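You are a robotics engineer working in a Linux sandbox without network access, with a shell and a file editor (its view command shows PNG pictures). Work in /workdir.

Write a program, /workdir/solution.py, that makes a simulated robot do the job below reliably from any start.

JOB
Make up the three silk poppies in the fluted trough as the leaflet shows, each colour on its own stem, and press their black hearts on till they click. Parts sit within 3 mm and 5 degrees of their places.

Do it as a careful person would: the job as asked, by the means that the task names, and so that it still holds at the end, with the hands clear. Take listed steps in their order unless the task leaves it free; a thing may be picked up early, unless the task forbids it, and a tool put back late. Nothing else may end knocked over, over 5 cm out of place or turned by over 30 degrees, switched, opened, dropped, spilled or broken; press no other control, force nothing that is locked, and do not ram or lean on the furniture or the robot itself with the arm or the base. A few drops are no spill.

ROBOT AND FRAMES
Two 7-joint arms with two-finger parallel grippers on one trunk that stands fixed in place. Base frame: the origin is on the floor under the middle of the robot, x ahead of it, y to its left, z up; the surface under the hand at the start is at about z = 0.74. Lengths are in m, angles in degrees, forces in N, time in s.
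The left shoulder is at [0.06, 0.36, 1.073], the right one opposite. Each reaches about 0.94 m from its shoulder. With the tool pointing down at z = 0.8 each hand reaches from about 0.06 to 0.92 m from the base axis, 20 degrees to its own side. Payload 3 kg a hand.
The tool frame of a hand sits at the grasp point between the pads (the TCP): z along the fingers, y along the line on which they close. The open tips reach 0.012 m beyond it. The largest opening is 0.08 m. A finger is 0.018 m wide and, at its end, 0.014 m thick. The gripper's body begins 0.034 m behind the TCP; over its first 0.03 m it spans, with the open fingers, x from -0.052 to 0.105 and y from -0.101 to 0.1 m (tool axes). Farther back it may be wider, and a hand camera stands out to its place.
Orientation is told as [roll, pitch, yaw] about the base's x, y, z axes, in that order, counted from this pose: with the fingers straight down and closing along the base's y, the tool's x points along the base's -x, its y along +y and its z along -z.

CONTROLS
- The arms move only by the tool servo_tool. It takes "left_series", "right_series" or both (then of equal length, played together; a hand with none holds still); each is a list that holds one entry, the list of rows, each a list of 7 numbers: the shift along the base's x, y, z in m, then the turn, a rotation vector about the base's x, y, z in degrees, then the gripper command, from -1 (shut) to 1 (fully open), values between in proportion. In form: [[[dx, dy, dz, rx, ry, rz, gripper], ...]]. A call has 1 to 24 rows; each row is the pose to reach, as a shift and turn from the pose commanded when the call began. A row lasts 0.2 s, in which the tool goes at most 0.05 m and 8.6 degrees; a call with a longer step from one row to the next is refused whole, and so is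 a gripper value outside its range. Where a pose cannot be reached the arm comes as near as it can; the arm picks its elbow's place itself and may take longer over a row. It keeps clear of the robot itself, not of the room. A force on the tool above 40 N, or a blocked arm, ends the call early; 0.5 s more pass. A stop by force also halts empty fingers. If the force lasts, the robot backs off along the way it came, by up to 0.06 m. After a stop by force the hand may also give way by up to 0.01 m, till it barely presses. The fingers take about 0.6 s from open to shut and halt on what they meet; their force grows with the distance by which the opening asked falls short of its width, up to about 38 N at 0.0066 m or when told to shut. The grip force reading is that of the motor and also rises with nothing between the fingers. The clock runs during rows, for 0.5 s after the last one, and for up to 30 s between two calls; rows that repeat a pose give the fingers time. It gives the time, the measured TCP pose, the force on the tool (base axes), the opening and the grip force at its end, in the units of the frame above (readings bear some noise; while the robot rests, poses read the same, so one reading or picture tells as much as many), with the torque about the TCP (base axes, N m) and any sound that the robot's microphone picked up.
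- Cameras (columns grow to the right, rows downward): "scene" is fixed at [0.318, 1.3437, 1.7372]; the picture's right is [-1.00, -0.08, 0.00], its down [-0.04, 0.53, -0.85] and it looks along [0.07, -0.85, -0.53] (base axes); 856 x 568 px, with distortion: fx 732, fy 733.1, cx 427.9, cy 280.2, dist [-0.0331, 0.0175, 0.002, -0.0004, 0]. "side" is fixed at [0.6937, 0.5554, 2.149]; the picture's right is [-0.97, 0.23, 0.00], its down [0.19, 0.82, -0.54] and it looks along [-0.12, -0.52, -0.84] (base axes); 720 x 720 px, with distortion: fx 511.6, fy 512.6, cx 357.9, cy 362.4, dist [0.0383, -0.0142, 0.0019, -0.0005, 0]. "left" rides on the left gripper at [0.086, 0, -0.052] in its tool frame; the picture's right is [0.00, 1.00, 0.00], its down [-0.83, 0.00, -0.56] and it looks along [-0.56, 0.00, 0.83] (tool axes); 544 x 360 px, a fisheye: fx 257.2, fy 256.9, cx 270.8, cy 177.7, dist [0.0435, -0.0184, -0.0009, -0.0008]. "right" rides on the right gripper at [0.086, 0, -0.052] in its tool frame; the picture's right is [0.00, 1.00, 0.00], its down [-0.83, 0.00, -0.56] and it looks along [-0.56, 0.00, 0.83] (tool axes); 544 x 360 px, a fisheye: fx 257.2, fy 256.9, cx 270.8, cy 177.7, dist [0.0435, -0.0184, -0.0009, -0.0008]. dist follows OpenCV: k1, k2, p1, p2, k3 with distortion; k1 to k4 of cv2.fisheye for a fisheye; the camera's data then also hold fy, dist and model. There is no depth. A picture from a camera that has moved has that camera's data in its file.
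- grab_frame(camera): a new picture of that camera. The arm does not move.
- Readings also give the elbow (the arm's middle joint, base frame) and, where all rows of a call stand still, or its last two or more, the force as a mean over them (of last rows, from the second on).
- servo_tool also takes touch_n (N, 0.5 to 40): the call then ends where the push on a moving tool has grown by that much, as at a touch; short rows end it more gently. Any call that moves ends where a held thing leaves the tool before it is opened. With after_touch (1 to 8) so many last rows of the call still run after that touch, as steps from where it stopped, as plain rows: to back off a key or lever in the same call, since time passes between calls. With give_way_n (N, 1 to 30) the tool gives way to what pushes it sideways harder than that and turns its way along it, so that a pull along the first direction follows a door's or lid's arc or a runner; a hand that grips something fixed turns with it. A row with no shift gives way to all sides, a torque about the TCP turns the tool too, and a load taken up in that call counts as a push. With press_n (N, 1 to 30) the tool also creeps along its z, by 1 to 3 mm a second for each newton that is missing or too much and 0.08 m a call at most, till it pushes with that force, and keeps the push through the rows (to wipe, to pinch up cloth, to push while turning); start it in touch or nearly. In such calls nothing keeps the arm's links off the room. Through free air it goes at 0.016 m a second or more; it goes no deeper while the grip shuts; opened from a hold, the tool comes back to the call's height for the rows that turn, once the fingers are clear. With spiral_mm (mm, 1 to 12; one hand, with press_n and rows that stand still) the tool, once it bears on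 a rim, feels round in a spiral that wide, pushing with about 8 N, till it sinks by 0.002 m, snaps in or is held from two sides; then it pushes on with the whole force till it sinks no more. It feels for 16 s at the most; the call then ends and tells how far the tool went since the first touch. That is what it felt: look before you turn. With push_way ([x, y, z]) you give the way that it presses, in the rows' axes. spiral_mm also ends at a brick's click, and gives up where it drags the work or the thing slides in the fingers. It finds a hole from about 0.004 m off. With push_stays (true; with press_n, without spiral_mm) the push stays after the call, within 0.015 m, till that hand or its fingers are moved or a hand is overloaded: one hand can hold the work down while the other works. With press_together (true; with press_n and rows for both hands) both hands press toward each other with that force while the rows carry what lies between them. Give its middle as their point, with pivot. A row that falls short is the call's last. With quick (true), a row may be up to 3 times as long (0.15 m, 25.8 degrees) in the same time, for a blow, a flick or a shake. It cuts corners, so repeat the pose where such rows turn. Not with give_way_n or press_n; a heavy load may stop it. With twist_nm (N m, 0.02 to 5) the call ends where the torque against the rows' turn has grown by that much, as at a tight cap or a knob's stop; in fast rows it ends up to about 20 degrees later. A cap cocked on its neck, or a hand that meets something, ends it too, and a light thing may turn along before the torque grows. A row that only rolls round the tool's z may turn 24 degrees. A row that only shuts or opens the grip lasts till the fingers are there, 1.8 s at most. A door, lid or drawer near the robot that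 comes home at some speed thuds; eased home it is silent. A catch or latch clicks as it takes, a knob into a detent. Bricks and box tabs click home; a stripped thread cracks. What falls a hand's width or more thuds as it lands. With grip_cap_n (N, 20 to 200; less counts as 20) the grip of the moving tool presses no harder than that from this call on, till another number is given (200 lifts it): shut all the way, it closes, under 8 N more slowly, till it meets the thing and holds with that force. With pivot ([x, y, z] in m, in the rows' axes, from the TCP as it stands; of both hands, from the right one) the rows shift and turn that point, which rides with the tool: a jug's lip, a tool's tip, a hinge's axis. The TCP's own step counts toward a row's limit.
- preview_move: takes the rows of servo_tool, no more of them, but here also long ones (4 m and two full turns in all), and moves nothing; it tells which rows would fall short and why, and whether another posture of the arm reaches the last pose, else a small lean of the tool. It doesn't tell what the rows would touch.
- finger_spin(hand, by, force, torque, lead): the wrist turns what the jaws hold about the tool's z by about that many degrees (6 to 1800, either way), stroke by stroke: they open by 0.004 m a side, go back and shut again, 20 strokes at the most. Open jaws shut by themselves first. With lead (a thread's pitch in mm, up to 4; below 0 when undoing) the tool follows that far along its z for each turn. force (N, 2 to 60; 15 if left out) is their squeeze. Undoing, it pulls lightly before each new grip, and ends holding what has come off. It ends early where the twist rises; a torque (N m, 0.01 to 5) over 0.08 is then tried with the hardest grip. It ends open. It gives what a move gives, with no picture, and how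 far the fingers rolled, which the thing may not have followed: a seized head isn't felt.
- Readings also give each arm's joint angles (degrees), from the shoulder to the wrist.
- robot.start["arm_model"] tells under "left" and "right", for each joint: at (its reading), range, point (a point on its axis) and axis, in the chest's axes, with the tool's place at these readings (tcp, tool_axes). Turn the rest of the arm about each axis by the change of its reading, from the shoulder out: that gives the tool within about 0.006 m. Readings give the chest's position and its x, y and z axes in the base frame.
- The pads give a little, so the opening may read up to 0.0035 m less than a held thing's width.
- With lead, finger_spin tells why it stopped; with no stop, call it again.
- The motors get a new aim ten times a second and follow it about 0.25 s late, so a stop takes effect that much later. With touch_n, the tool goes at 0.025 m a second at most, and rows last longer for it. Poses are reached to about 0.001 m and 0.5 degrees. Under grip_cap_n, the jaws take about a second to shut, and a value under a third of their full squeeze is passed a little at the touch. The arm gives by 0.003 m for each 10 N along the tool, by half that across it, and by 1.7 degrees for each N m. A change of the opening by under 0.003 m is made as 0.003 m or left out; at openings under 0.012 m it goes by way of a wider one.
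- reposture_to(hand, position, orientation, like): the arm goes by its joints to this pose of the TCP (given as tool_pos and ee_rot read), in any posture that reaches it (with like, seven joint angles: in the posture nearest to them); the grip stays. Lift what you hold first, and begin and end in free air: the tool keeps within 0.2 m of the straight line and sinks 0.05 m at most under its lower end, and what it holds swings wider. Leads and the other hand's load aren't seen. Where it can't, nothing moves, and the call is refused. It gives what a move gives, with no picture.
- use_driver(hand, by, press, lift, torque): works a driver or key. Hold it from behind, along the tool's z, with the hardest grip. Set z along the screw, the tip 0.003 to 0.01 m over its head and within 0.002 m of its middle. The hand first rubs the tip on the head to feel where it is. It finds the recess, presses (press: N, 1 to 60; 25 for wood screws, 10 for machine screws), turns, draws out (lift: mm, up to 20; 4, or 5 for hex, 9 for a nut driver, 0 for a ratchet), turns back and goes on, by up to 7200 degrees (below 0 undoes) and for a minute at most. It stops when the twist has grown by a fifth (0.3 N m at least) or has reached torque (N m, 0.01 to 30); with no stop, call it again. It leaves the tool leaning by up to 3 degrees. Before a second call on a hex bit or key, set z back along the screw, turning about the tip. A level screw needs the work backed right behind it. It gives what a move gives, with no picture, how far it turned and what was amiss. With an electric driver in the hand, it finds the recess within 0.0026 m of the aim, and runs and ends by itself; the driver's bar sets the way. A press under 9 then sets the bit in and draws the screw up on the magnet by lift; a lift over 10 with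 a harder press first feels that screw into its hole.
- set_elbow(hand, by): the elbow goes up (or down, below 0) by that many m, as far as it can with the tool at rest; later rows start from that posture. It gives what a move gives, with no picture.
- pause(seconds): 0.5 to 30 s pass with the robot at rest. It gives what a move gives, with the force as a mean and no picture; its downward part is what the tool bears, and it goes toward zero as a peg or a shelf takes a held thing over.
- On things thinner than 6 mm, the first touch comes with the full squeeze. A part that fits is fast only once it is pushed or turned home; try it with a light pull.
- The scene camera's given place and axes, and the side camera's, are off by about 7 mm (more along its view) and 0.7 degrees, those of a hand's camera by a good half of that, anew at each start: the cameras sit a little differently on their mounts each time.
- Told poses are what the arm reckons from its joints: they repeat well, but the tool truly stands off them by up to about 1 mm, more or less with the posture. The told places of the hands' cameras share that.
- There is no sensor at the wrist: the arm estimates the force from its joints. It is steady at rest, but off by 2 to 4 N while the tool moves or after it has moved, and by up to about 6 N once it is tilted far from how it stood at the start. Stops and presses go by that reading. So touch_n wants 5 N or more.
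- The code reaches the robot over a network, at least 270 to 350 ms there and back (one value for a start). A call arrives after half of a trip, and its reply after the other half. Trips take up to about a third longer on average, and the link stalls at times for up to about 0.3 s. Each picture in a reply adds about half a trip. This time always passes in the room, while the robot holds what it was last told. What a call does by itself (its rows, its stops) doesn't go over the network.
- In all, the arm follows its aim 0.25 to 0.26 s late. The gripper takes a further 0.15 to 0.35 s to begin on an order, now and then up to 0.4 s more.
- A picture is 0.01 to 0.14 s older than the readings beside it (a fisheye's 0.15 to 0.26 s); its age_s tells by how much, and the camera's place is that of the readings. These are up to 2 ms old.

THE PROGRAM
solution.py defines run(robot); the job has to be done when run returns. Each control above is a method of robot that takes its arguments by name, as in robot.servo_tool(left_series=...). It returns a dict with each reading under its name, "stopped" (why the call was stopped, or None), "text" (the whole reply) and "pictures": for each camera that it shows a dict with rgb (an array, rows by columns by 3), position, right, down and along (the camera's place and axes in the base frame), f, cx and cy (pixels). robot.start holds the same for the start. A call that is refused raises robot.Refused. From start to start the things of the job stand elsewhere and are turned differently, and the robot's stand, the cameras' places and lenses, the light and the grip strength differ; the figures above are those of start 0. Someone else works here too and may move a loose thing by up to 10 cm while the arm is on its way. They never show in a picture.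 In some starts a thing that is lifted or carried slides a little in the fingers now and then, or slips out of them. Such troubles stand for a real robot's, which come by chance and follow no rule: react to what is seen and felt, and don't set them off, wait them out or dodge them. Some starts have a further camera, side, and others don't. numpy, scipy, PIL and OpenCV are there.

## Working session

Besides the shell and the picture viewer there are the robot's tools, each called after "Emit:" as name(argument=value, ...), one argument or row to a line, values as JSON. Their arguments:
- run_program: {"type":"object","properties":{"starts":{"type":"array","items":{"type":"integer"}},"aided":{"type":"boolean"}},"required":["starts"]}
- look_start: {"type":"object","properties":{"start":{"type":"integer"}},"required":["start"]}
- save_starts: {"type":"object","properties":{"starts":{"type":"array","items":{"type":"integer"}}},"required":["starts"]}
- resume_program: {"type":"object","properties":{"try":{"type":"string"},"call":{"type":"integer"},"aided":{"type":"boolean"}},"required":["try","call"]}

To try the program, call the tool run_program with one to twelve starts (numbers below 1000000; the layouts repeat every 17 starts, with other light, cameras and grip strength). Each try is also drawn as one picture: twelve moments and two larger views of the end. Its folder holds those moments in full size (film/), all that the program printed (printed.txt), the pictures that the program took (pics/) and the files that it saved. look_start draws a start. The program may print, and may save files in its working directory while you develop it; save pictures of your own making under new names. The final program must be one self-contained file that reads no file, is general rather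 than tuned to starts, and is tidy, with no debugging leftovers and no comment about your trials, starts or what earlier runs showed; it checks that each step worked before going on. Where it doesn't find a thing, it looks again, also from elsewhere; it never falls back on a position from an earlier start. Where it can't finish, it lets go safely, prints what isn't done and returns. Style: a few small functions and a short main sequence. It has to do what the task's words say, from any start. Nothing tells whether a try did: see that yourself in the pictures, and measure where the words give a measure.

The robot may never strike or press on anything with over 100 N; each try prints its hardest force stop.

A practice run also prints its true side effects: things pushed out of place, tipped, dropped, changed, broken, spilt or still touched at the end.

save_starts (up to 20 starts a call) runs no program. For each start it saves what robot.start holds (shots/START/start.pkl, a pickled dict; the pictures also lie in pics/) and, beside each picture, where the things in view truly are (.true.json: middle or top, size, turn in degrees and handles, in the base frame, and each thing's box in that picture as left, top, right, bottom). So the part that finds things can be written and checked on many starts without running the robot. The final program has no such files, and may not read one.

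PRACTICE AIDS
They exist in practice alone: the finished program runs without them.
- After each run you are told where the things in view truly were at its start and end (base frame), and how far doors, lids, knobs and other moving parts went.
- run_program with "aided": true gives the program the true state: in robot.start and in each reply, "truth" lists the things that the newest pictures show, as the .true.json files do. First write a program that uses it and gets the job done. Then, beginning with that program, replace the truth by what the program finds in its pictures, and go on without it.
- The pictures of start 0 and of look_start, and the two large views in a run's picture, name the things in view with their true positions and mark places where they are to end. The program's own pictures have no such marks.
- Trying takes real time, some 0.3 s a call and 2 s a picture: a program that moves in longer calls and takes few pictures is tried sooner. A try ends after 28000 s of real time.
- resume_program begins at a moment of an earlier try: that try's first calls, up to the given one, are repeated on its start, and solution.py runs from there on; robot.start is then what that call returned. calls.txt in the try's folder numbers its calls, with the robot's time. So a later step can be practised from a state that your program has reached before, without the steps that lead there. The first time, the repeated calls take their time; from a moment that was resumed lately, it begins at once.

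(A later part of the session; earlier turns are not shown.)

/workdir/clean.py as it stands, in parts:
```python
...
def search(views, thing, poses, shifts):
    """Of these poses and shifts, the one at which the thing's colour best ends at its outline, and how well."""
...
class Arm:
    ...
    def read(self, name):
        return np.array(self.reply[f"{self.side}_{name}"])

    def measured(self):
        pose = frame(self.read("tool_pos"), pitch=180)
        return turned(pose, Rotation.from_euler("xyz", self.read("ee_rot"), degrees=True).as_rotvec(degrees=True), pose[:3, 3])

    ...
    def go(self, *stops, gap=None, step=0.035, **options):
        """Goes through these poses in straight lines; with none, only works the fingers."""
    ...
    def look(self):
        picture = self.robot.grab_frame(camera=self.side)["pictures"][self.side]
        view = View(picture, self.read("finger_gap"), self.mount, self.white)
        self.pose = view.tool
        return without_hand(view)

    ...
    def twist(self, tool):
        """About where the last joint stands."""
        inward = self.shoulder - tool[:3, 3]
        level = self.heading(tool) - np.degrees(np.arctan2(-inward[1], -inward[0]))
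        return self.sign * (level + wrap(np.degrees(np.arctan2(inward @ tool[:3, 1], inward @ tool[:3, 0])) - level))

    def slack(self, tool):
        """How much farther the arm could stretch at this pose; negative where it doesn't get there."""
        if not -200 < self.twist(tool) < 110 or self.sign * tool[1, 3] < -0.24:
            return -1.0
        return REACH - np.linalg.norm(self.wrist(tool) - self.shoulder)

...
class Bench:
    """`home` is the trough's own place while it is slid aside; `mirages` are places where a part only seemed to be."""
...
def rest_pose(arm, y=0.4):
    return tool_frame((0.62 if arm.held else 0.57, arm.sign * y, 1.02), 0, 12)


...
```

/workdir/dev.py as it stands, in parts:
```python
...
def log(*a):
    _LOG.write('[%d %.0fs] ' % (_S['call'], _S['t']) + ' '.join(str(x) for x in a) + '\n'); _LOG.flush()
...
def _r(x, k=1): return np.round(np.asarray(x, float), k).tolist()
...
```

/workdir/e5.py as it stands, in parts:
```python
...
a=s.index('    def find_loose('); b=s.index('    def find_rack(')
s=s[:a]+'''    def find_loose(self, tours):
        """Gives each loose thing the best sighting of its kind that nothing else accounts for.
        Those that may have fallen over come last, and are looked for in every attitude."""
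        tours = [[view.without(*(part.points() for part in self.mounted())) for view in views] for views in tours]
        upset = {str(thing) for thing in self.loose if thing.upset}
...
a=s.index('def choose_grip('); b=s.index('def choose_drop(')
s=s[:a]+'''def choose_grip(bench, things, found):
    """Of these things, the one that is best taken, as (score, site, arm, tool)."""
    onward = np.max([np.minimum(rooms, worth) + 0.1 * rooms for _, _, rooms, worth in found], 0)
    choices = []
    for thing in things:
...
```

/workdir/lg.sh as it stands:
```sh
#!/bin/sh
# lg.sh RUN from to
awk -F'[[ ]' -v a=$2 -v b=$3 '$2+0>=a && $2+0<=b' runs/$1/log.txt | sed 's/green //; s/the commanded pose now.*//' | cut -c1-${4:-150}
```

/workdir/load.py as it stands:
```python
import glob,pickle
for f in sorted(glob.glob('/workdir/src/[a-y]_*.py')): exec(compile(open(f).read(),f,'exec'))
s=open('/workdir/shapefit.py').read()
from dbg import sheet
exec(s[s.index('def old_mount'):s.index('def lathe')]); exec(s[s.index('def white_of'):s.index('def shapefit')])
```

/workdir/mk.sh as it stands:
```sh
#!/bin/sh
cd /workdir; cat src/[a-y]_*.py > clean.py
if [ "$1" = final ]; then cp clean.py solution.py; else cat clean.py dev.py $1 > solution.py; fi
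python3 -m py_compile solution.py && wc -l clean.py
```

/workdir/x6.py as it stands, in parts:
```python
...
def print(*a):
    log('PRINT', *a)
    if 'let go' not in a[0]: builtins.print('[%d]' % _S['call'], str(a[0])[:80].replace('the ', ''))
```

Emit:
resume_program(
  try="047_start376",
  call=89,
)

```text
start 376: the program ran to its end; ended at 161 s after 4 calls; force stops 0; side effects: poppy stem0 is still touched; picture: runs/048_start376/film.png
truly, at the start (base frame, m): fluted trough middle [0.777, -0.034, 0.767], turned -91.0 degrees; short stem middle [0.86, 0.198, 0.812], turned -90.0 degrees; leaf pair middle [0.8, 0.159, 0.748], turned -62.0 degrees; flower calyx middle [0.709, 0.18, 0.744], turned -92.0 degrees; wide petal ring middle [0.84, -0.313, 0.748], turned -72.0 degrees; small petal cup middle [0.672, -0.437, 0.751], turned -42.0 degrees; long stem middle [0.86, 0.299, 0.842], turned -90.0 degrees; leaf pair middle [0.745, 0.275, 0.748], turned -5.0 degrees; flower calyx middle [0.589, 0.167, 0.744], turned -13.0 degrees; wide petal ring middle [0.785, -0.446, 0.748], turned -54.0 degrees; small petal cup middle [0.622, -0.138, 0.751], turned -49.0 degrees; medium stem middle [0.86, 0.247, 0.827], turned -90.0 degrees; leaf pair middle [0.873, 0.38, 0.748], turned -3.0 degrees; flower calyx middle [0.811, 0.26, 0.744], turned -11.0 degrees; wide petal ring middle [0.77, -0.206, 0.748], turned -11.0 degrees; small petal cup middle [0.666, -0.284, 0.751], turned 6.0 degrees
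truly, at the end (base frame, m): fluted trough middle [0.777, -0.034, 0.767], turned -91.0 degrees; short stem middle [0.769, 0.031, 0.859], turned -115.0 degrees; leaf pair middle [0.8, 0.159, 0.748], turned -62.0 degrees; flower calyx middle [0.709, 0.18, 0.744], turned -92.0 degrees; wide petal ring middle [0.84, -0.313, 0.748], turned -72.0 degrees; small petal cup middle [0.672, -0.437, 0.751], turned -42.0 degrees; long stem middle [0.776, -0.034, 0.856], turned -112.0 degrees; leaf pair middle [0.745, 0.275, 0.748], turned -5.0 degrees; flower calyx middle [0.589, 0.167, 0.744], turned -13.0 degrees; wide petal ring middle [0.785, -0.446, 0.748], turned -54.0 degrees; small petal cup middle [0.622, -0.138, 0.751], turned -49.0 degrees; medium stem middle [0.775, -0.119, 0.841], turned -175.0 degrees; leaf pair middle [0.873, 0.38, 0.748], turned -3.0 degrees; flower calyx middle [0.811, 0.26, 0.744], turned -11.0 degrees; wide petal ring middle [0.77, -0.206, 0.748], turned -11.0 degrees; small petal cup middle [0.666, -0.284, 0.751], turned 6.0 degrees
start [803.0, 33.4, 983.9] [0.0, 0.0, 0.0] [0.2, -14.8, -36.1] [11.7, 48.5, 18.3, 64.4, -12.7, 54.4, -7.6] [0.3369, 0.276, 1.2241] slack 0.0352 twist -13
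(0, 0.035, 0) [800.1, 77.9, 927.3] [1.0, -1.3, 8.0] [0.0, -15.6, -36.0] [7.1, 47.1, 18.2, 75.9, -12.2, 43.9, -10.3] [0.3401, 0.2989, 1.23] slack 0.0616 twist -17
time: 156.8
left_tool_pos: [0.8001, 0.0779, 0.9273]
left_ee_rot: [0.0, -15.6, -36.0]
left_ft_force: [1.5, -1.2, 11.4]
left_moment: [-0.27, 0.12, 0.03]
left_finger_gap: 0.003
left_grip_force: 36.2
left_joint angles: [7.1, 47.1, 18.2, 75.9, -12.2, 43.9, -10.3]
left_elbow: [0.3401, 0.2989, 1.23]
right_tool_pos: [0.5692, -0.3989, 1.0212]
right_ee_rot: [-0.1, -11.9, -0.2]
right_ft_force: [-0.2, 0.5, -0.8]
right_moment: [-0.04, -0.18, -0.03]
right_finger_gap: 0.08
right_grip_force: 0.0
right_joint angles: [2.4, -7.8, -6.9, 139.1, -0.2, 36.8, -4.2]
right_elbow: [0.099, -0.368, 1.397]
left joints allow a turn about the tool's z of: [210.0, -150.0]
chest position: [-0.0003, -0.0001, 1.0729]
chest axes: [[1.0, 0.0, 0.0002], [0.0, 1.0, 0.0001], [-0.0002, -0.0001, 1.0]]
pause [800.0, 78.2, 927.3] [0.9, -1.0, 8.0] [0.0, -15.6, -35.9] [7.0, 47.1, 18.2, 75.9, -12.2, 43.9, -10.3] [0.3399, 0.3001, 1.23] slack 0.0618 twist -16
(0, -0.035, 0) [760.0, 24.6, 925.3] [2.1, 2.0, 6.0] [1.3, -15.4, -36.2] [12.4, 43.7, 16.8, 81.9, -14.4, 41.0, -3.2] [0.3241, 0.2779, 1.2471] slack 0.0786 twist -11
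time: 159.6
left_tool_pos: [0.76, 0.0246, 0.9253]
left_ee_rot: [1.3, -15.4, -36.2]
left_ft_force: [3.6, 3.8, 7.7]
left_moment: [0.28, 0.17, 0.0]
left_finger_gap: 0.0042
left_grip_force: 36.0
left_joint angles: [12.4, 43.7, 16.8, 81.9, -14.4, 41.0, -3.2]
left_elbow: [0.3241, 0.2779, 1.2471]
right_tool_pos: [0.569, -0.3988, 1.0212]
right_ee_rot: [-0.1, -11.9, -0.2]
right_ft_force: [-0.3, 0.5, 0.0]
right_moment: [0.05, 0.0, 0.09]
right_finger_gap: 0.08
right_grip_force: 0.0
right_joint angles: [2.4, -7.8, -6.9, 139.1, -0.3, 36.8, -4.2]
right_elbow: [0.099, -0.368, 1.397]
left joints allow a turn about the tool's z of: [220.0, -150.0]
chest position: [-0.0003, 0.0001, 1.0729]
chest axes: [[1.0, 0.0, 0.0002], [0.0, 1.0, -0.0001], [-0.0002, 0.0001, 1.0]]
pause [760.0, 24.4, 925.3] [2.1, 1.8, 6.0] [1.3, -15.4, -36.2] [12.3, 43.7, 16.9, 81.8, -14.3, 41.1, -3.3] [0.3241, 0.2779, 1.2471] slack 0.0786 twist -11
calls 4 sim 161.0 real 5
```

```bash
cd /workdir && cat > x7.py <<'E'
def _run(robot):
    robot.start.setdefault('chest position', [0, 0, 1.0728])
    b = Bench(robot); a = b.arms[0]
    def show(tag):
        builtins.print(tag, _r(1000 * a.measured()[:3, 3]), _r(1000*(a.measured()-a.pose)[:3,3]), _r(a.read('ee_rot')), a.read('joint angles').tolist(), a.read('elbow').tolist(), a.read('ft_force').tolist(), 'slack %.4f twist %.0f' % (a.slack(a.measured()), a.twist(a.measured())))
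    show('start'); a.look()
    a.go(rest_pose(a, 0.4)); show('go'); builtins.print([l for l in a.reply['text'].split('\n') if ':' not in l or 'short' in l])
    a.reply = robot.pause(seconds=0.5); show('pause')
E
./mk.sh x7.py; ./lg.sh 047_start371 330 350 150; ./lg.sh 047_start371 485 500 150; ./lg.sh 047_start371 975 990 150;  ./lg.sh 047_start370 610 680 150
```

```text
1546 clean.py
[331 534s]   grip leaves 1 [0.2, -0.1, -20.8] rot[0.0, 0.1, -0.0] d [0.0, 0.1, 0.4] share 0.64 gap 14.1 sag -0.3
[334 540s] PICK leaves left [760.0, 360.0, 740.5] y0.0 l0.0 h0 t15 room 24 score 30.1
[340 556s]   locate leaves 3 [759.3, 360.2, 739.8] y-0.7 l0.0 d [-0.7, 0.2, -0.7] share 0.79
[344 561s]   grip leaves 1 [-0.3, -0.0, -19.5] rot[0.1, 0.1, -0.8] d [-0.0, -0.0, -0.0] share 0.73 gap 14.1 sag -0.3
[345 564s]  DROP [710.5, -136.3, 892.5] y-76.9 l0.0 h-76 t15 room 20
[346 569s] PRINT the leaves of the blue poppy: the left arm fell short
[488 849s]   locate calyx 3 [605.5, 73.2, 738.6] y1.2 l0.0 d [-1.8, -0.5, -1.1] share 0.86
[492 854s]   grip calyx 1 [-0.2, -0.1, -16.6] rot[-0.0, 0.0, 36.2] d [0.0, -0.1, 0.1] share 0.92 gap 17.4 sag -1.5
[493 856s]  DROP [727.3, -52.8, 930.0] y6.1 l0.0 h-30 t15 room 24
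[498 865s] PRINT the calyx of the cream poppy: the left arm fell short
[976 1742s]    lag 2.1 F [0.4, 0.5, 2.4]
[977 1743s]    lag 2.2 F [-0.5, 1.1, 0.7]
[978 1744s]    lag 3.2 F [-1.0, 0.8, 2.9]
[979 1745s]    lag 5.0 F [-1.1, 0.9, 5.5]
[980 1746s]    lag 6.4 F [-1.9, 0.2, 8.9]
[981 1747s]    lag 8.4 F [-1.9, 0.1, 10.4]
[982 1748s]    lag 10.2 F [-1.2, 0.6, 13.1]
[983 1749s]    lag 11.9 F [1.2, 0.6, 15.3]
[984 1750s]    ! None ['heard: snap'] [0.4, -0.2, 17.4] [1.5, 0.4, 0.0]
[984 1750s]    lag 13.2 F [0.4, -0.2, 17.4]
[986 1754s]   PRESS True [0.0, -0.0, 0.0] left h-33 t5
[987 1757s] PRINT finishing the cream poppy: the left arm fell short
[610 1147s]   PECK blue cup (0.0, 0.0)
[616 1155s]   SEAT blue cup dz -1.3 share 0.54 True yaw err 0.0
[620 1159s]   SEAT cream ring dz 0.6 share 0.75 True yaw err 0.1
[620 1159s] PICK cream cup right [655.8, -213.5, 739.6] y50.0 l0.0 h-2 t35 room 4 score 2.8
[620 1159s] SLIDE [40.0, -100.0, 0.0] (np.float64(3.706186122766809), 'left', (np.float64(-94.01936938672925), np.float64(48.00000000000001)))
[623 1182s]   locate foam 1 [716.9, -119.8, 740.1] y-93.1 l0.0 d [1.7, 2.6, -0.0] share 0.75
[630 1197s]    elbow left
[631 1199s] PRINT the cup of the cream poppy: the left arm fell short
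[633 1202s]    elbow left
[645 1218s] SURVEY trough [732.8, -168.5, 740.0] y-94.1 l0.0 | cream cup [651.2, -214.1, 739.7] y48.8 l0.0; red cup [712.5, -462.7, 740.0] y36.9 l0.0;
[645 1218s] PICK cream cup left [651.2, -214.1, 739.7] y48.8 l0.0 h13 t30 room 15 score 18.5
[648 1245s]    elbow left
[651 1250s] PRINT the cup of the cream poppy: the left arm fell short
[653 1254s] PRINT the cup of the cream poppy: the left arm fell short
[667 1270s] SURVEY trough [732.8, -168.5, 740.0] y-94.1 l0.0 | cream cup [651.6, -213.8, 740.1] y52.7 l0.0; red cup [712.7, -462.8, 740.0] y36.9 l0.0;
[667 1270s] PICK cream cup right [651.6, -213.8, 740.1] y52.7 l0.0 h-7 t30 room 20 score 18.7
[672 1296s]    elbow right
[674 1299s]   locate cream cup 3 [652.4, -213.5, 739.9] y-20.6 l0.0 d [0.8, 0.3, -0.2] share 0.57
[678 1305s]   grip cream cup 1 [-0.5, 0.6, -23.4] rot[-0.1, 0.0, -10.9] d [0.0, 0.6, 0.1] share 0.26 gap 37.5 sag -0.1
[679 1307s]  DROP [733.9, -166.5, 943.0] y13.9 l0.0 h25 t30 room 22
```

Emit:
resume_program(
  try="047_start371",
  call=4,
)

```text
start 371: the program ran to its end; ended at 12 s after 3 calls; force stops 0; side effects: none; picture: runs/049_start371/film.png
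truly, at the start (base frame, m): fluted trough middle [0.727, -0.051, 0.767], turned -102.0 degrees; short stem middle [0.86, 0.198, 0.812], turned -90.0 degrees; leaf pair middle [0.862, 0.083, 0.748], turned -40.0 degrees; flower calyx middle [0.604, 0.075, 0.744], turned -36.0 degrees; wide petal ring middle [0.767, -0.321, 0.748], turned -65.0 degrees; small petal cup middle [0.572, -0.418, 0.751], turned -70.0 degrees; long stem middle [0.86, 0.299, 0.842], turned -90.0 degrees; leaf pair middle [0.744, 0.205, 0.748], turned -48.0 degrees; flower calyx middle [0.787, 0.108, 0.744], turned -30.0 degrees; wide petal ring middle [0.749, -0.447, 0.748], turned 0.0 degrees; small petal cup middle [0.604, -0.194, 0.751], turned -16.0 degrees; medium stem middle [0.86, 0.247, 0.827], turned -90.0 degrees; leaf pair middle [0.779, 0.283, 0.748], turned 3.0 degrees; flower calyx middle [0.682, 0.304, 0.744], turned -5.0 degrees; wide petal ring middle [0.856, -0.151, 0.748], turned -7.0 degrees; small petal cup middle [0.78, -0.218, 0.751], turned -2.0 degrees
truly, at the end (base frame, m): fluted trough middle [0.727, -0.051, 0.767], turned -102.0 degrees; short stem middle [0.86, 0.198, 0.812], turned -90.0 degrees; leaf pair middle [0.862, 0.083, 0.748], turned -40.0 degrees; flower calyx middle [0.604, 0.075, 0.744], turned -36.0 degrees; wide petal ring middle [0.767, -0.321, 0.748], turned -65.0 degrees; small petal cup middle [0.572, -0.418, 0.751], turned -70.0 degrees; long stem middle [0.86, 0.299, 0.842], turned -90.0 degrees; leaf pair middle [0.744, 0.205, 0.748], turned -48.0 degrees; flower calyx middle [0.787, 0.108, 0.744], turned -30.0 degrees; wide petal ring middle [0.749, -0.447, 0.748], turned 0.0 degrees; small petal cup middle [0.604, -0.194,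 0.751], turned -16.0 degrees; medium stem middle [0.86, 0.247, 0.827], turned -90.0 degrees; leaf pair middle [0.779, 0.283, 0.748], turned 3.0 degrees; flower calyx middle [0.682, 0.304, 0.744], turned -5.0 degrees; wide petal ring middle [0.856, -0.151, 0.748], turned -7.0 degrees; small petal cup middle [0.78, -0.218, 0.751], turned -2.0 degrees
start [568.3, 240.1, 1021.5] [0.0, 0.0, 0.0] [0.3, -12.0, 0.0] [9.6, -5.8, 4.2, 136.6, -4.4, 37.6, 17.1] [0.1081, 0.3459, 1.3961] [2.1, -0.6, 1.0] slack 0.2996 twist 14
go [567.7, 400.0, 1022.9] [-2.3, 0.0, 2.9] [0.0, -12.1, -0.1] [2.4, -8.3, -7.0, 139.4, 0.0, 36.8, -4.9] [0.0959, 0.3691, 1.3972] [-0.6, 1.1, 0.3] slack 0.3132 twist -5
[]
pause [567.6, 400.4, 1022.6] [-2.4, 0.4, 2.6] [0.1, -12.1, -0.1] [2.3, -8.2, -7.0, 139.4, -0.2, 36.7, -4.7] [0.0959, 0.3691, 1.3972] [-1.0, 2.4, 0.4] slack 0.3134 twist -5
calls 3 sim 12.0 real 2
```

```bash
cd /workdir && ./lg.sh 047_start370 790 1006 260 | grep -v lag | head -60; cat vf.py | head -30
```

```text
[791 1494s]   SEAT black heart dz 4.7 share 0.78 True yaw err 0.0
[795 1498s]   SEAT red cup dz -0.8 share 0.53 True yaw err -0.0
[795 1498s] PICK black heart left [676.5, 357.4, 739.7] y1.3 l0.0 h1 t15 room 24 score 30.0
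[802 1517s]   locate black heart 3 [677.1, 357.1, 740.2] y1.3 l0.0 d [0.6, -0.3, 0.4] share 0.87
[806 1522s]   grip black heart 1 [0.1, -0.1, -26.7] rot[0.2, -0.0, -0.0] d [0.0, -0.2, -0.2] share 0.97 gap 13.2 sag 0.4
[807 1524s]  DROP [739.7, -81.7, 889.5] y-58.1 l0.0 h-58 t15 room 23
[808 1528s]    ! stopped in row 16 (left hand): the held thing left the tool; the commanded pose is now the measured one ['heard: thud'] [2.0, -0.8, -0.9] [-0.5, 1.3, 1.3]
[808 1528s] PRINT the heart of the red poppy: the left arm stopped: stopped in row 16 (left hand): the held thing left the tool; the commanded pose is now the measured one
[821 1545s] SURVEY trough [732.8, -168.5, 740.0] y-94.1 l0.0 | black heart [905.4, -37.8, 739.9] y-130.9 l0.0 A1
[821 1545s] PRINT the heart of the red poppy: the left hand has no room where it should go
[834 1592s] SURVEY trough [732.8, -168.5, 740.0] y-94.1 l0.0 | black heart [805.8, -130.1, 740.0] y179.9 l0.0 A1
[834 1592s] SLIDE [-80.0, 0.0, 0.0] (np.float64(4.610551272158161), 'left', (np.float64(-94.0571165214957), np.float64(43.99999999999999)))
[837 1628s]   locate foam 1 [734.8, -165.2, 740.0] y-93.4 l0.0 d [2.1, 3.3, 0.0] share 0.83
[844 1643s]   locate foam 1 [658.5, -164.5, 740.0] y-91.5 l0.0 d [5.7, 4.0, -0.0] share 0.81
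[844 1643s] PRINT the heart of the red poppy: the trough was in the way and has been slid aside
[852 1656s]    elbow left
[859 1664s] SURVEY trough [656.5, -167.9, 739.9] y-92.2 l0.0 | black heart [711.6, -113.7, 740.1] y-179.7 l0.0 A1
[859 1664s] SLIDE [-20.0, 0.0, 0.0] (np.float64(4.61546892276159), 'left', (np.float64(-92.16277456505675), np.float64(43.99999999999999)))
[861 1680s]    elbow left
[863 1684s]   locate foam 1 [658.5, -164.0, 739.9] y-91.5 l0.0 d [2.0, 3.8, -0.0] share 0.74
[870 1697s]   locate foam 1 [644.1, -162.9, 740.0] y-89.4 l0.0 d [7.6, 4.9, 0.1] share 0.73
[870 1697s] PRINT the heart of the red poppy: the trough was in the way and has been slid aside
[876 1707s]    elbow left
[884 1716s] SURVEY trough [642.2, -166.8, 740.0] y-90.1 l0.0 | black heart [689.0, -42.0, 740.1] y-0.3 l0.0 A0
[885 1731s]    elbow left
[891 1740s] PRINT the heart of the red poppy: the black heart is not where it seemed to be
[895 1750s]    elbow left
[900 1756s]    elbow left
[907 1765s] SURVEY trough [642.2, -166.8, 740.0] y-90.1 l0.0 | black heart [703.0, -128.6, 740.2] y97.3 l0.0 A1
[907 1765s] SLIDE [-20.0, 0.0, 0.0] (np.float64(4.61926241626223), 'left', (np.float64(-90.07252043202148), np.float64(44.0)))
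[909 1783s]    elbow left
[911 1787s]   locate foam 1 [644.5, -162.3, 740.0] y-89.2 l0.0 d [2.4, 4.5, 0.0] share 0.71
[917 1799s]    elbow left
[919 1801s]   locate foam 1 [629.1, -160.5, 740.0] y-87.4 l0.0 d [6.9, 6.4, -0.0] share 0.74
[919 1801s] PRINT the heart of the red poppy: the trough was in the way and has been slid aside
[925 1811s]    elbow left
[934 1823s] SURVEY trough [626.9, -165.1, 740.0] y-88.3 l0.0 | black heart [672.7, -109.5, 740.0] y1.6 l0.0 A1
[941 1849s] PRINT the heart of the red poppy: the black heart is not where it seemed to be
[956 1876s] SURVEY trough [626.9, -165.1, 740.0] y-88.3 l0.0 | black heart [828.7, -48.4, 739.9] y49.1 l0.0 A1
[962 1892s] PRINT the heart of the red poppy: the black heart is not where it seemed to be
[977 1915s] SURVEY trough [626.9, -165.1, 740.0] y-88.3 l0.0 | black heart [668.7, -51.6, 740.1] y-0.5 l0.0 A0
[977 1915s] SLIDE [0.0, -60.0, 0.0] (np.float64(4.622671417676777), 'left', (np.float64(-88.25379819287687), np.float64(43.99999999999999)))
[980 1936s]   locate foam 1 [629.0, -160.8, 740.1] y-87.1 l0.0 d [2.1, 4.2, 0.1] share 0.75
[987 1951s]   locate foam 1 [631.5, -220.0, 740.0] y-86.6 l0.0 d [4.6, 5.0, 0.0] share 0.71
[987 1951s] PRINT the heart of the red poppy: the trough was in the way and has been slid aside
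[987 1951s] PRINT Not done: the heart of the red poppy.
[987 1951s] PRINT Not done: the steps that come after it.
[993 1962s]    elbow left
[996 1965s]    elbow left
[1003 1974s] SURVEY trough [629.4, -224.3, 739.9] y-87.7 l0.0 | black heart [675.3, -180.7, 740.2] y-159.7 l0.0 A1
from load import *
import sys,os,re
def runfits(run):
    d=glob.glob('/workdir/runs/%s*'%run)[0] if not os.path.isdir('/workdir/runs/'+run) else '/workdir/runs/'+run
    calls=[int(l.split()[0]) for l in open(d+'/calls.txt') if 'grab_frame' in l]
    pics=sorted([p for p in glob.glob(d+'/pics/*.png') if not os.path.basename(p).startswith('000')],key=lambda p:int(os.path.basename(p).split('_')[0]))
    if len(pics)<len(calls):
        off=len(open(d+'/calls.txt').readlines())-int(re.search(r'calls (\d+)',open(d+'/printed.txt').read())[1]); calls=[c-off for c in calls if c>off]
    name=dict(zip(calls,pics)); F=pickle.load(open(d+'/fits.pkl','rb'))
    def mk(dd):
        v=View.__new__(View); v.__dict__.update(dd); v.picture=dict(dd['picture']); v.picture['rgb']=cv2.imread(name[v.picture['call']])[:,:,::-1].copy()
        v.rgb=v.picture['rgb'].astype(np.float32); v.tints={}; v.clear=cv2.imdecode(dd['clear'],0); return v
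    for f in F: f['get']=(lambda f=f:[mk(x) for x in f['views']])
    return F,name
if __name__=='__main__':
    F,name=runfits(sys.argv[1]); ims=[]; size=int(os.environ.get('SZ',400))
    for a in sys.argv[2:]:
        if a=='list':
            for i,f in enumerate(F): print(i,f['call'],f['who'],f['kind'],[v['picture'].get('call') for v in f['views']],round(f['share'],2))
        elif a[0]=='p': ims.append((255*(cv2.imread(name[int(a[1:])])[::-1,::-1,::-1]/255)**0.6).astype(np.uint8))
        else:
            f=F[int(a)]
            for v in f['get'](): ims.append(show(v,[SHAPES[f['kind']],*FALLEN.get(f['kind'],[]),*(x.righted for x in FALLEN.get(f['kind'],[]))][f.get('att',0)],f['out'],f['colour'],size))
    if ims: sheet(ims,min(len(ims),int(os.environ.get('COLS',3))),'v/o.png')
```

View /workdir/runs/047_start370/film.png

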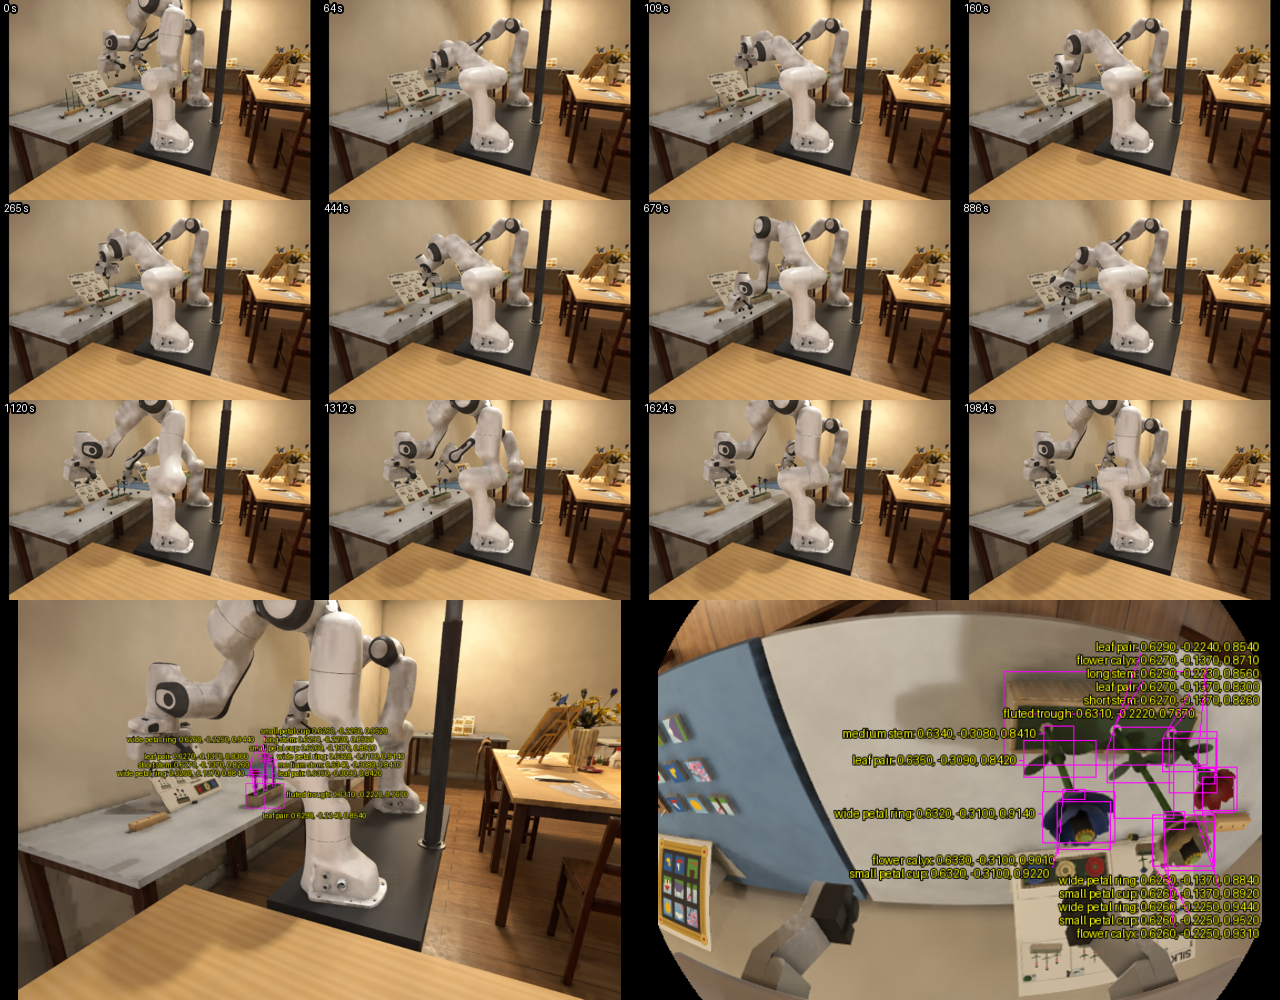

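```bash
cd /workdir && sed -n 808,834p runs/047_start370/calls.txt | tr '\n' ';'; COLS=2 python3 vf.py 047_start370 p811 p813 p815 p817 p819 p821 2>&1 | tail -2; ls runs/047_start370/film
```

```text
808 1528.3 s servo_tool;809 1530.0 s servo_tool;810 1532.5 s servo_tool;811 1532.8 s grab_frame;812 1534.8 s servo_tool;813 1535.1 s grab_frame;814 1537.1 s servo_tool;815 1537.4 s grab_frame;816 1540.4 s servo_tool;817 1540.7 s grab_frame;818 1542.7 s servo_tool;819 1543.0 s grab_frame;820 1545.0 s servo_tool;821 1545.4 s grab_frame;822 1578.5 s servo_tool;823 1578.8 s grab_frame;824 1580.8 s servo_tool;825 1581.1 s grab_frame;826 1583.1 s servo_tool;827 1583.4 s grab_frame;828 1584.8 s servo_tool;829 1587.9 s servo_tool;830 1588.2 s grab_frame;831 1590.2 s servo_tool;832 1590.5 s grab_frame;833 1592.5 s servo_tool;834 1592.9 s grab_frame;00_0s.png
01_64s.png
02_109s.png
03_160s.png
04_265s.png
05_444s.png
06_679s.png
07_886s.png
08_1120s.png
09_1312s.png
10_1624s.png
11_1984s.png
```

View /workdir/v/o.png

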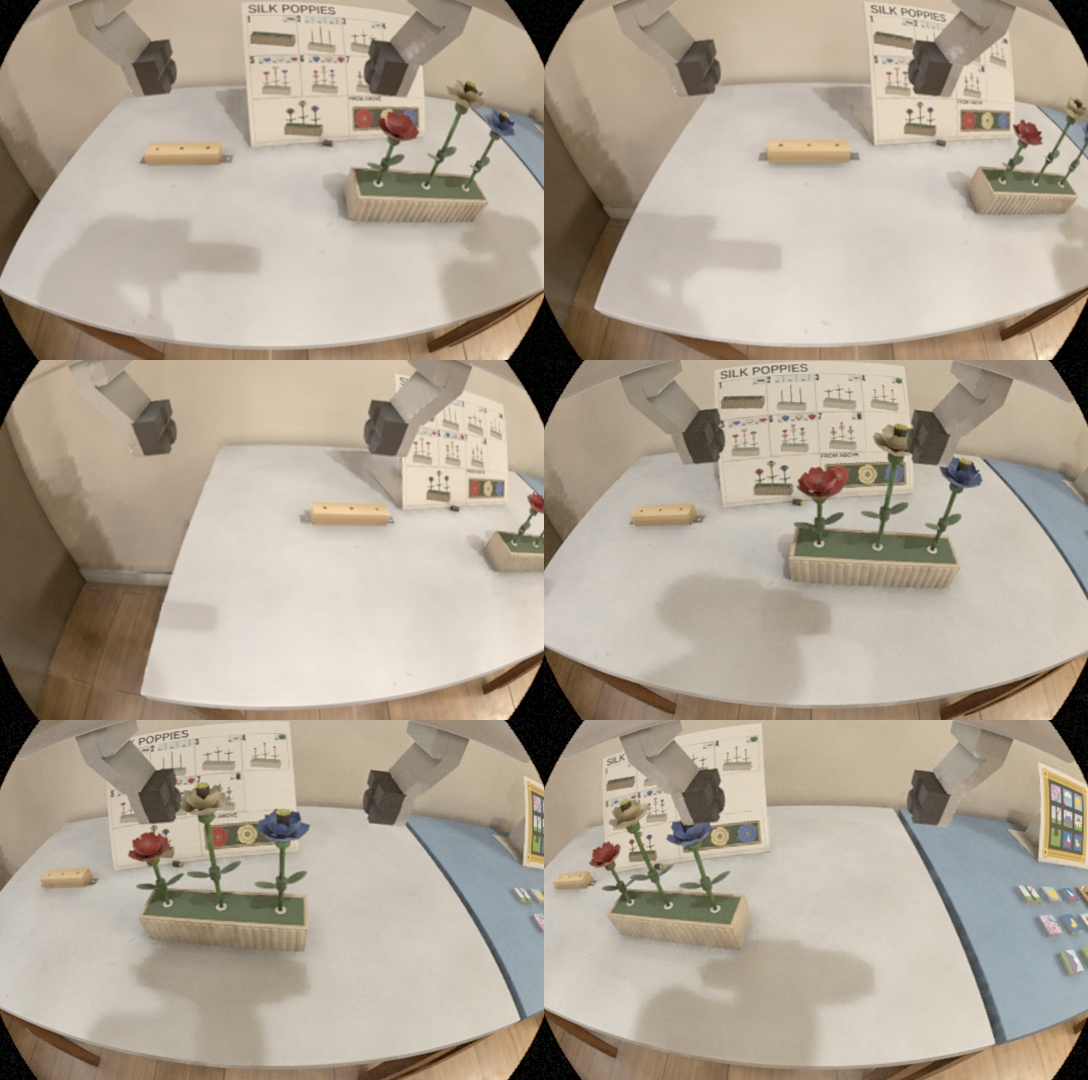

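```bash
cd /workdir && ./lg.sh 047_start375 535 600 200 | head -40; sed -n 574,596p runs/047_start375/calls.txt | tr '\n' ';'; COLS=2 python3 vf.py 047_start375 p566 p574 p577 p583 2>&1 | tail -2
```

```text
[540 921s]   locate calyx 3 [647.4, 251.2, 739.6] y1.8 l0.0 d [0.8, 0.6, -0.1] share 0.90
[544 926s]   grip calyx 1 [0.1, 0.1, -16.3] rot[0.2, -0.0, 12.0] d [-0.0, 0.0, 0.1] share 0.96 gap 17.2 sag -0.5
[545 928s]  DROP [799.3, -43.5, 930.0] y-16.0 l0.0 h-28 t20 room 21
[551 938s]   grip calyx 3 [-2.7, -0.4, -16.7] rot[-0.3, 31.2, 11.9] d [-2.8, -0.4, -0.4] share 0.84 gap 17.2 sag -0.3
[551 938s]   locate deep tip for calyx 3 [799.1, -43.5, 953.7] y0.0 l0.0 d [-0.1, 0.0, -0.3] share 0.93
[553 941s]   grip calyx 4 [6.8, -0.2, -15.6] rot[-1.2, 1.9, 11.8] d [0.5, 0.2, 0.1] share 0.93 gap 17.2 sag -0.3
[553 941s]   locate deep tip for calyx 4 [799.0, -43.2, 954.2] y0.0 l0.0 d [-0.2, 0.3, 0.2] share 0.93
[555 944s]    lag 5.5 F [0.8, -0.8, 7.6]
[558 948s]    lag 1.2 F [-0.1, -0.2, 4.3]
[559 950s]   PECK calyx (-1.2, 0.0)
[560 951s]    ! None ['heard: thud'] [-0.3, -0.1, 0.9] [1.1, -1.3, -4.0]
[564 958s]    elbow left
[574 970s]   SEAT calyx dz -2.1 share 0.23 False yaw err -0.0
[574 970s] PRINT the calyx of the cream poppy: it has not stayed in its place
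[586 989s] SURVEY trough [797.9, -44.0, 740.0] y-76.0 l0.0 | calyx [874.9, -37.8, 739.8] y0.4 l0.0 A2; green calyx [689.2, 313.4, 739.8] y-0.4 l0.0 A0; blue ring [794.9, -247.8, 739.7] y5.9 l0.0; crea
[586 989s] SLIDE [-100.0, 140.0, 0.0] (np.float64(4.623940724453017), 'left', (np.float64(-76.01408955312337), np.float64(44.00000000000001)))
[588 1023s]   locate foam 1 [798.3, -43.9, 740.1] y-76.1 l0.0 d [0.4, 0.1, 0.1] share 0.83
[596 1045s]   locate foam 1 [696.3, 96.7, 740.1] y-75.9 l0.0 d [-1.7, 0.7, 0.1] share 0.81
[596 1045s] PRINT the calyx of the cream poppy: the trough was in the way and has been slid aside
574 970.7 s grab_frame;575 973.4 s servo_tool;576 973.8 s grab_frame;577 976.6 s servo_tool;578 976.9 s grab_frame;579 979.0 s servo_tool;580 979.4 s grab_frame;581 983.2 s servo_tool;582 983.5 s grab_frame;583 986.3 s servo_tool;584 986.7 s grab_frame;585 988.8 s servo_tool;586 989.1 s grab_frame;587 1023.3 s servo_tool;588 1023.7 s grab_frame;589 1027.4 s servo_tool;590 1029.2 s servo_tool;591 1034.5 s servo_tool;592 1038.5 s servo_tool;593 1041.4 s servo_tool;594 1043.4 s servo_tool;595 1044.7 s servo_tool;596 1045.1 s grab_frame;                                                ~~~~^^^^^^^^^^^^
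KeyError: 577
```

View /workdir/v/o.png

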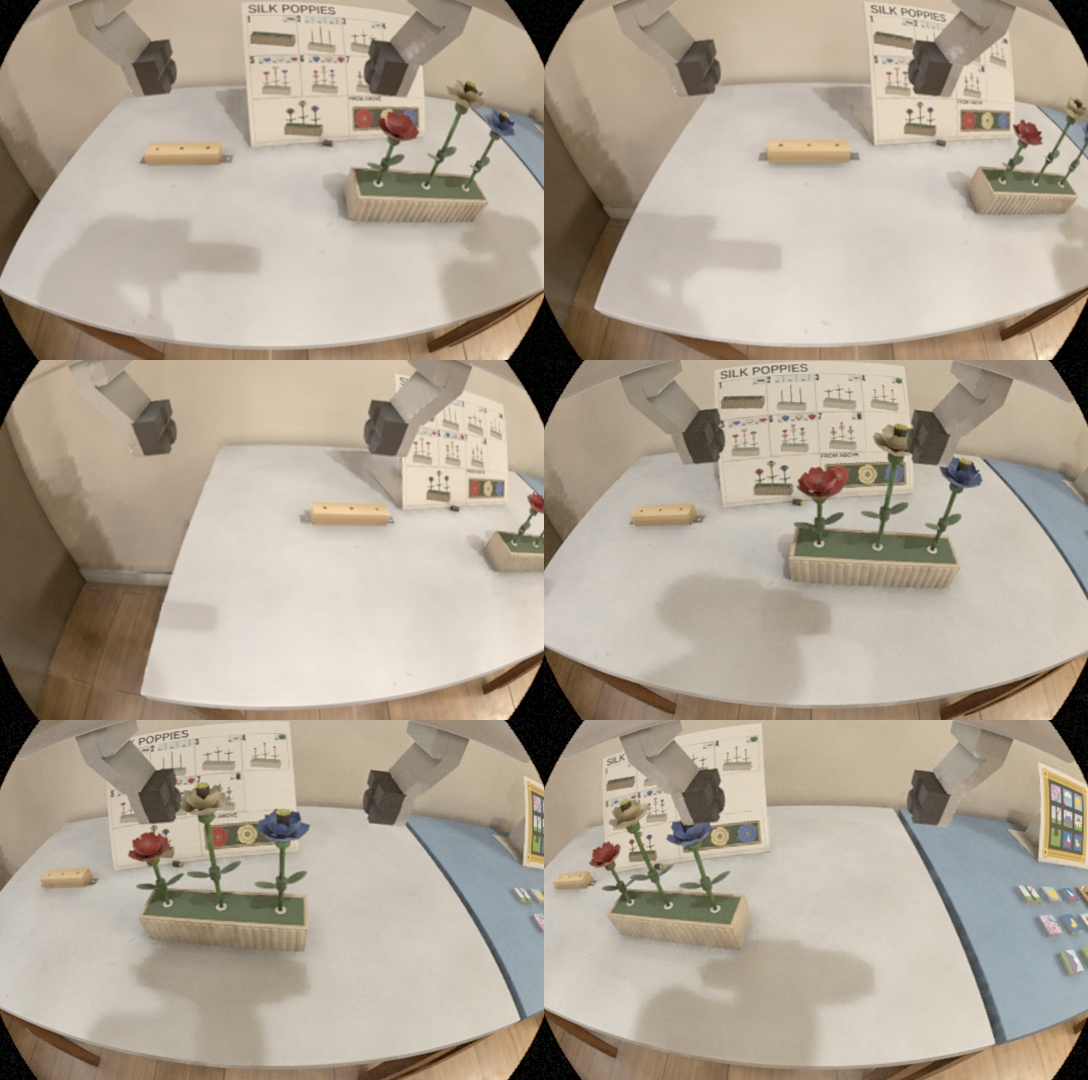

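```bash
cd /workdir && python3 vf.py 047_start375 list | awk '$2>=544 && $2<=553' | head -30; COLS=2 python3 vf.py 047_start375 p551 p553 p576 p582 2>&1 | tail -2
```

```text
144 544 feel_grip calyx [544] 0.96
145 551 feel_grip calyx [547, 549, 551] 0.37
146 551 after_slide calyx [547, 549, 551] 0.57
147 551 after_slide calyx [547, 549, 551] 0.84
148 551 locate tip for calyx [547, 549, 551] 0.93
149 553 feel_grip calyx [547, 549, 551, 553] 0.83
150 553 after_slide calyx [547, 549, 551, 553] 0.84
151 553 after_slide calyx [547, 549, 551, 553] 0.93
152 553 locate tip for calyx [547, 549, 551, 553] 0.93
```

View /workdir/v/o.png

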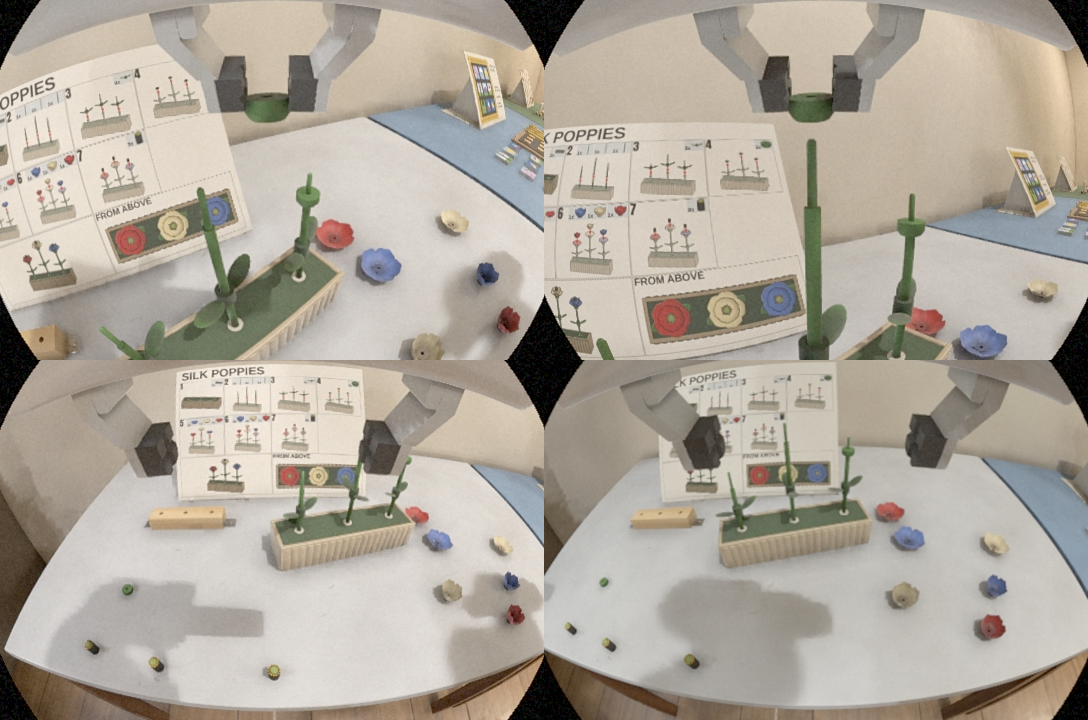

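```bash
cd /workdir && python3 - <<'E'
import glob,re
for d in sorted(glob.glob('runs/0[34]*')):
    if int(d[5:8])<39 or int(d[5:8]) in (44,45,46,48,49): continue
    try: L=open(d+'/log.txt').read().split('\n')
    except: continue
    for i,l in enumerate(L):
        m=re.search(r'\[(\d+) .*grip (.*) \d \[(.*?)\] rot\[(.*?)\] d \[(.*?)\] share (\S+) gap (\S+)',l)
        if m:
            rot=eval(m[4]); dd=eval(m[5])
            if (abs(rot[1])>6 and 'stem' not in m[2]) or abs(dd[2])>2.5 or abs(rot[1])>4 and 'stem' in m[2]:
                nxt=next((x for x in L[i+1:] if 'PECK' in x or 'PRINT' in x),'')
                print(d[5:],m[1],m[2],'['+m[3]+']',rot,dd,m[6],m[7],'|',nxt[-45:])
E
```

```text
039_start307 272 green leaves [-1.2, -0.0, -20.6] (-0.6, 7.2, -156.0) (-1.2, -0.1, -0.4) 0.75 13.7 | [277 528s]   PECK green leaves (0, 0)
039_start307 658 red ring [1.0, -0.5, -24.1] (0.3, -2.7, -143.0) (0.9, -1.0, -6.7) 0.64 53.4 | NT the ring of the red poppy: no grip will do
039_start308 407 cream ring [1.2, -0.1, -26.6] (0.2, -3.5, -35.8) (1.7, -0.6, -9.3) 0.80 53.5 | [412 812s]   PECK cream ring (0, 0)
039_start308 451 red ring [-0.3, -0.3, -24.1] (-0.4, 0.4, -107.8) (0.3, -0.2, -7.3) 0.49 53.7 | [456 907s]   PECK red ring (0, 0)
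039_start311 425 cream ring [0.8, -0.8, -19.4] (0.5, -3.6, 2.2) (1.4, -0.6, -3.5) 0.57 53.6 | [430 777s]   PECK cream ring (0, 0)
039_start311 530 red cup [1.2, 0.0, -28.8] (-0.0, 0.6, -72.8) (0.9, 0.3, -5.3) 0.74 36.3 | [535 972s]   PECK red cup (0, 0)
039_start317 377 blue cup [1.3, -0.1, -28.3] (1.6, -1.3, -33.5) (1.5, 0.5, -4.1) 0.73 35.5 | [385 726s]   PECK blue cup (1.2, 0)
040_start333 91 green long stem [-10.9, -0.5, -161.1] (-0.2, 2.5, 4.1) (-1.5, -0.0, 2.6) 0.86 6.0 | [96 153s]   PECK green long stem (-1.2, 0)
040_start335 357 blue ring [1.0, 0.2, -19.5] (0.2, -0.1, -108.4) (0.0, 0.1, -2.6) 0.64 53.6 | [362 642s]   PECK blue ring (0, 0)
040_start335 504 cream cup [0.1, 0.1, -28.1] (-0.1, 0.1, -36.4) (0.0, 0.3, -3.8) 0.69 35.7 | [515 921s]   PECK cream cup None
041_start340 523 green leaves [-2.9, 0.0, -19.3] (0.2, 15.4, 175.1) (-3.5, 0.0, 0.7) 0.59 13.6 | [536 904s]   PECK green leaves (-1.2, 0)
041_start344 66 green long stem [13.3, 0.3, -170.1] (0.0, 2.3, 3.7) (2.6, -0.0, -5.7) 0.78 5.9 | [70 121s]   PECK green long stem None
041_start346 196 green leaves [-6.1, -0.2, -17.0] (-1.0, 30.2, -177.2) (-6.2, -0.2, 4.0) 0.75 14.4 | [209 361s]   PECK green leaves None
041_start346 216 green leaves [8.0, -0.0, -17.3] (-0.7, -22.1, -172.3) (4.8, 0.1, 0.4) 0.67 14.1 | [225 382s]   PECK green leaves (1.2, 0)
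047_start370 537 cream ring [0.8, -0.0, -20.9] (-0.4, -2.7, -71.9) (1.3, -0.3, -4.6) 0.76 53.7 | [548 1033s]   PECK cream ring (1.2, 0.0)
047_start370 717 red cup [0.9, -0.0, -28.6] (-0.1, 0.1, -72.1) (1.4, 0.0, -4.9) 0.68 36.0 | [722 1377s]   PECK red cup (0.0, 0.0)
047_start375 551 green calyx [-2.7, -0.4, -16.7] (-0.3, 31.2, 11.9) (-2.8, -0.4, -0.4) 0.84 17.2 | [559 950s]   PECK green calyx (-1.2, 0.0)
047_start376 156 green short stem [8.7, -0.3, -129.1] (-0.1, -6.0, 12.0) (8.5, 0.2, -22.8) 0.86 3.2 | 
047_start379 414 cream ring [0.4, 0.4, -20.9] (-0.4, -2.8, -0.9) (0.7, 0.1, -3.5) 0.58 53.6 | [425 797s]   PECK cream ring None
047_start379 432 cream ring [1.1, -0.6, -28.4] (0.3, -3.0, 1.3) (1.7, -1.2, -7.4) 0.53 53.1 | [443 819s]   PECK cream ring (1.2, 0.0)
047_start379 594 red cup [-0.2, -0.0, -27.3] (0.1, 0.0, -72.9) (-0.0, 0.2, -4.1) 0.72 36.1 | [599 1108s]   PECK red cup (0.0, 0.0)
047_start381 331 green calyx [-0.3, -0.1, -18.1] (0.1, 1.6, 20.3) (-0.1, 0.1, -3.3) 0.98 16.3 | [339 591s]   PECK green calyx (-1.2, 0.0)
047_start381 473 blue cup [1.1, 0.1, -29.1] (-0.0, 0.2, -0.5) (1.1, -0.3, -5.9) 0.70 35.5 | [484 868s]   PECK blue cup (1.2, 0.0)
```

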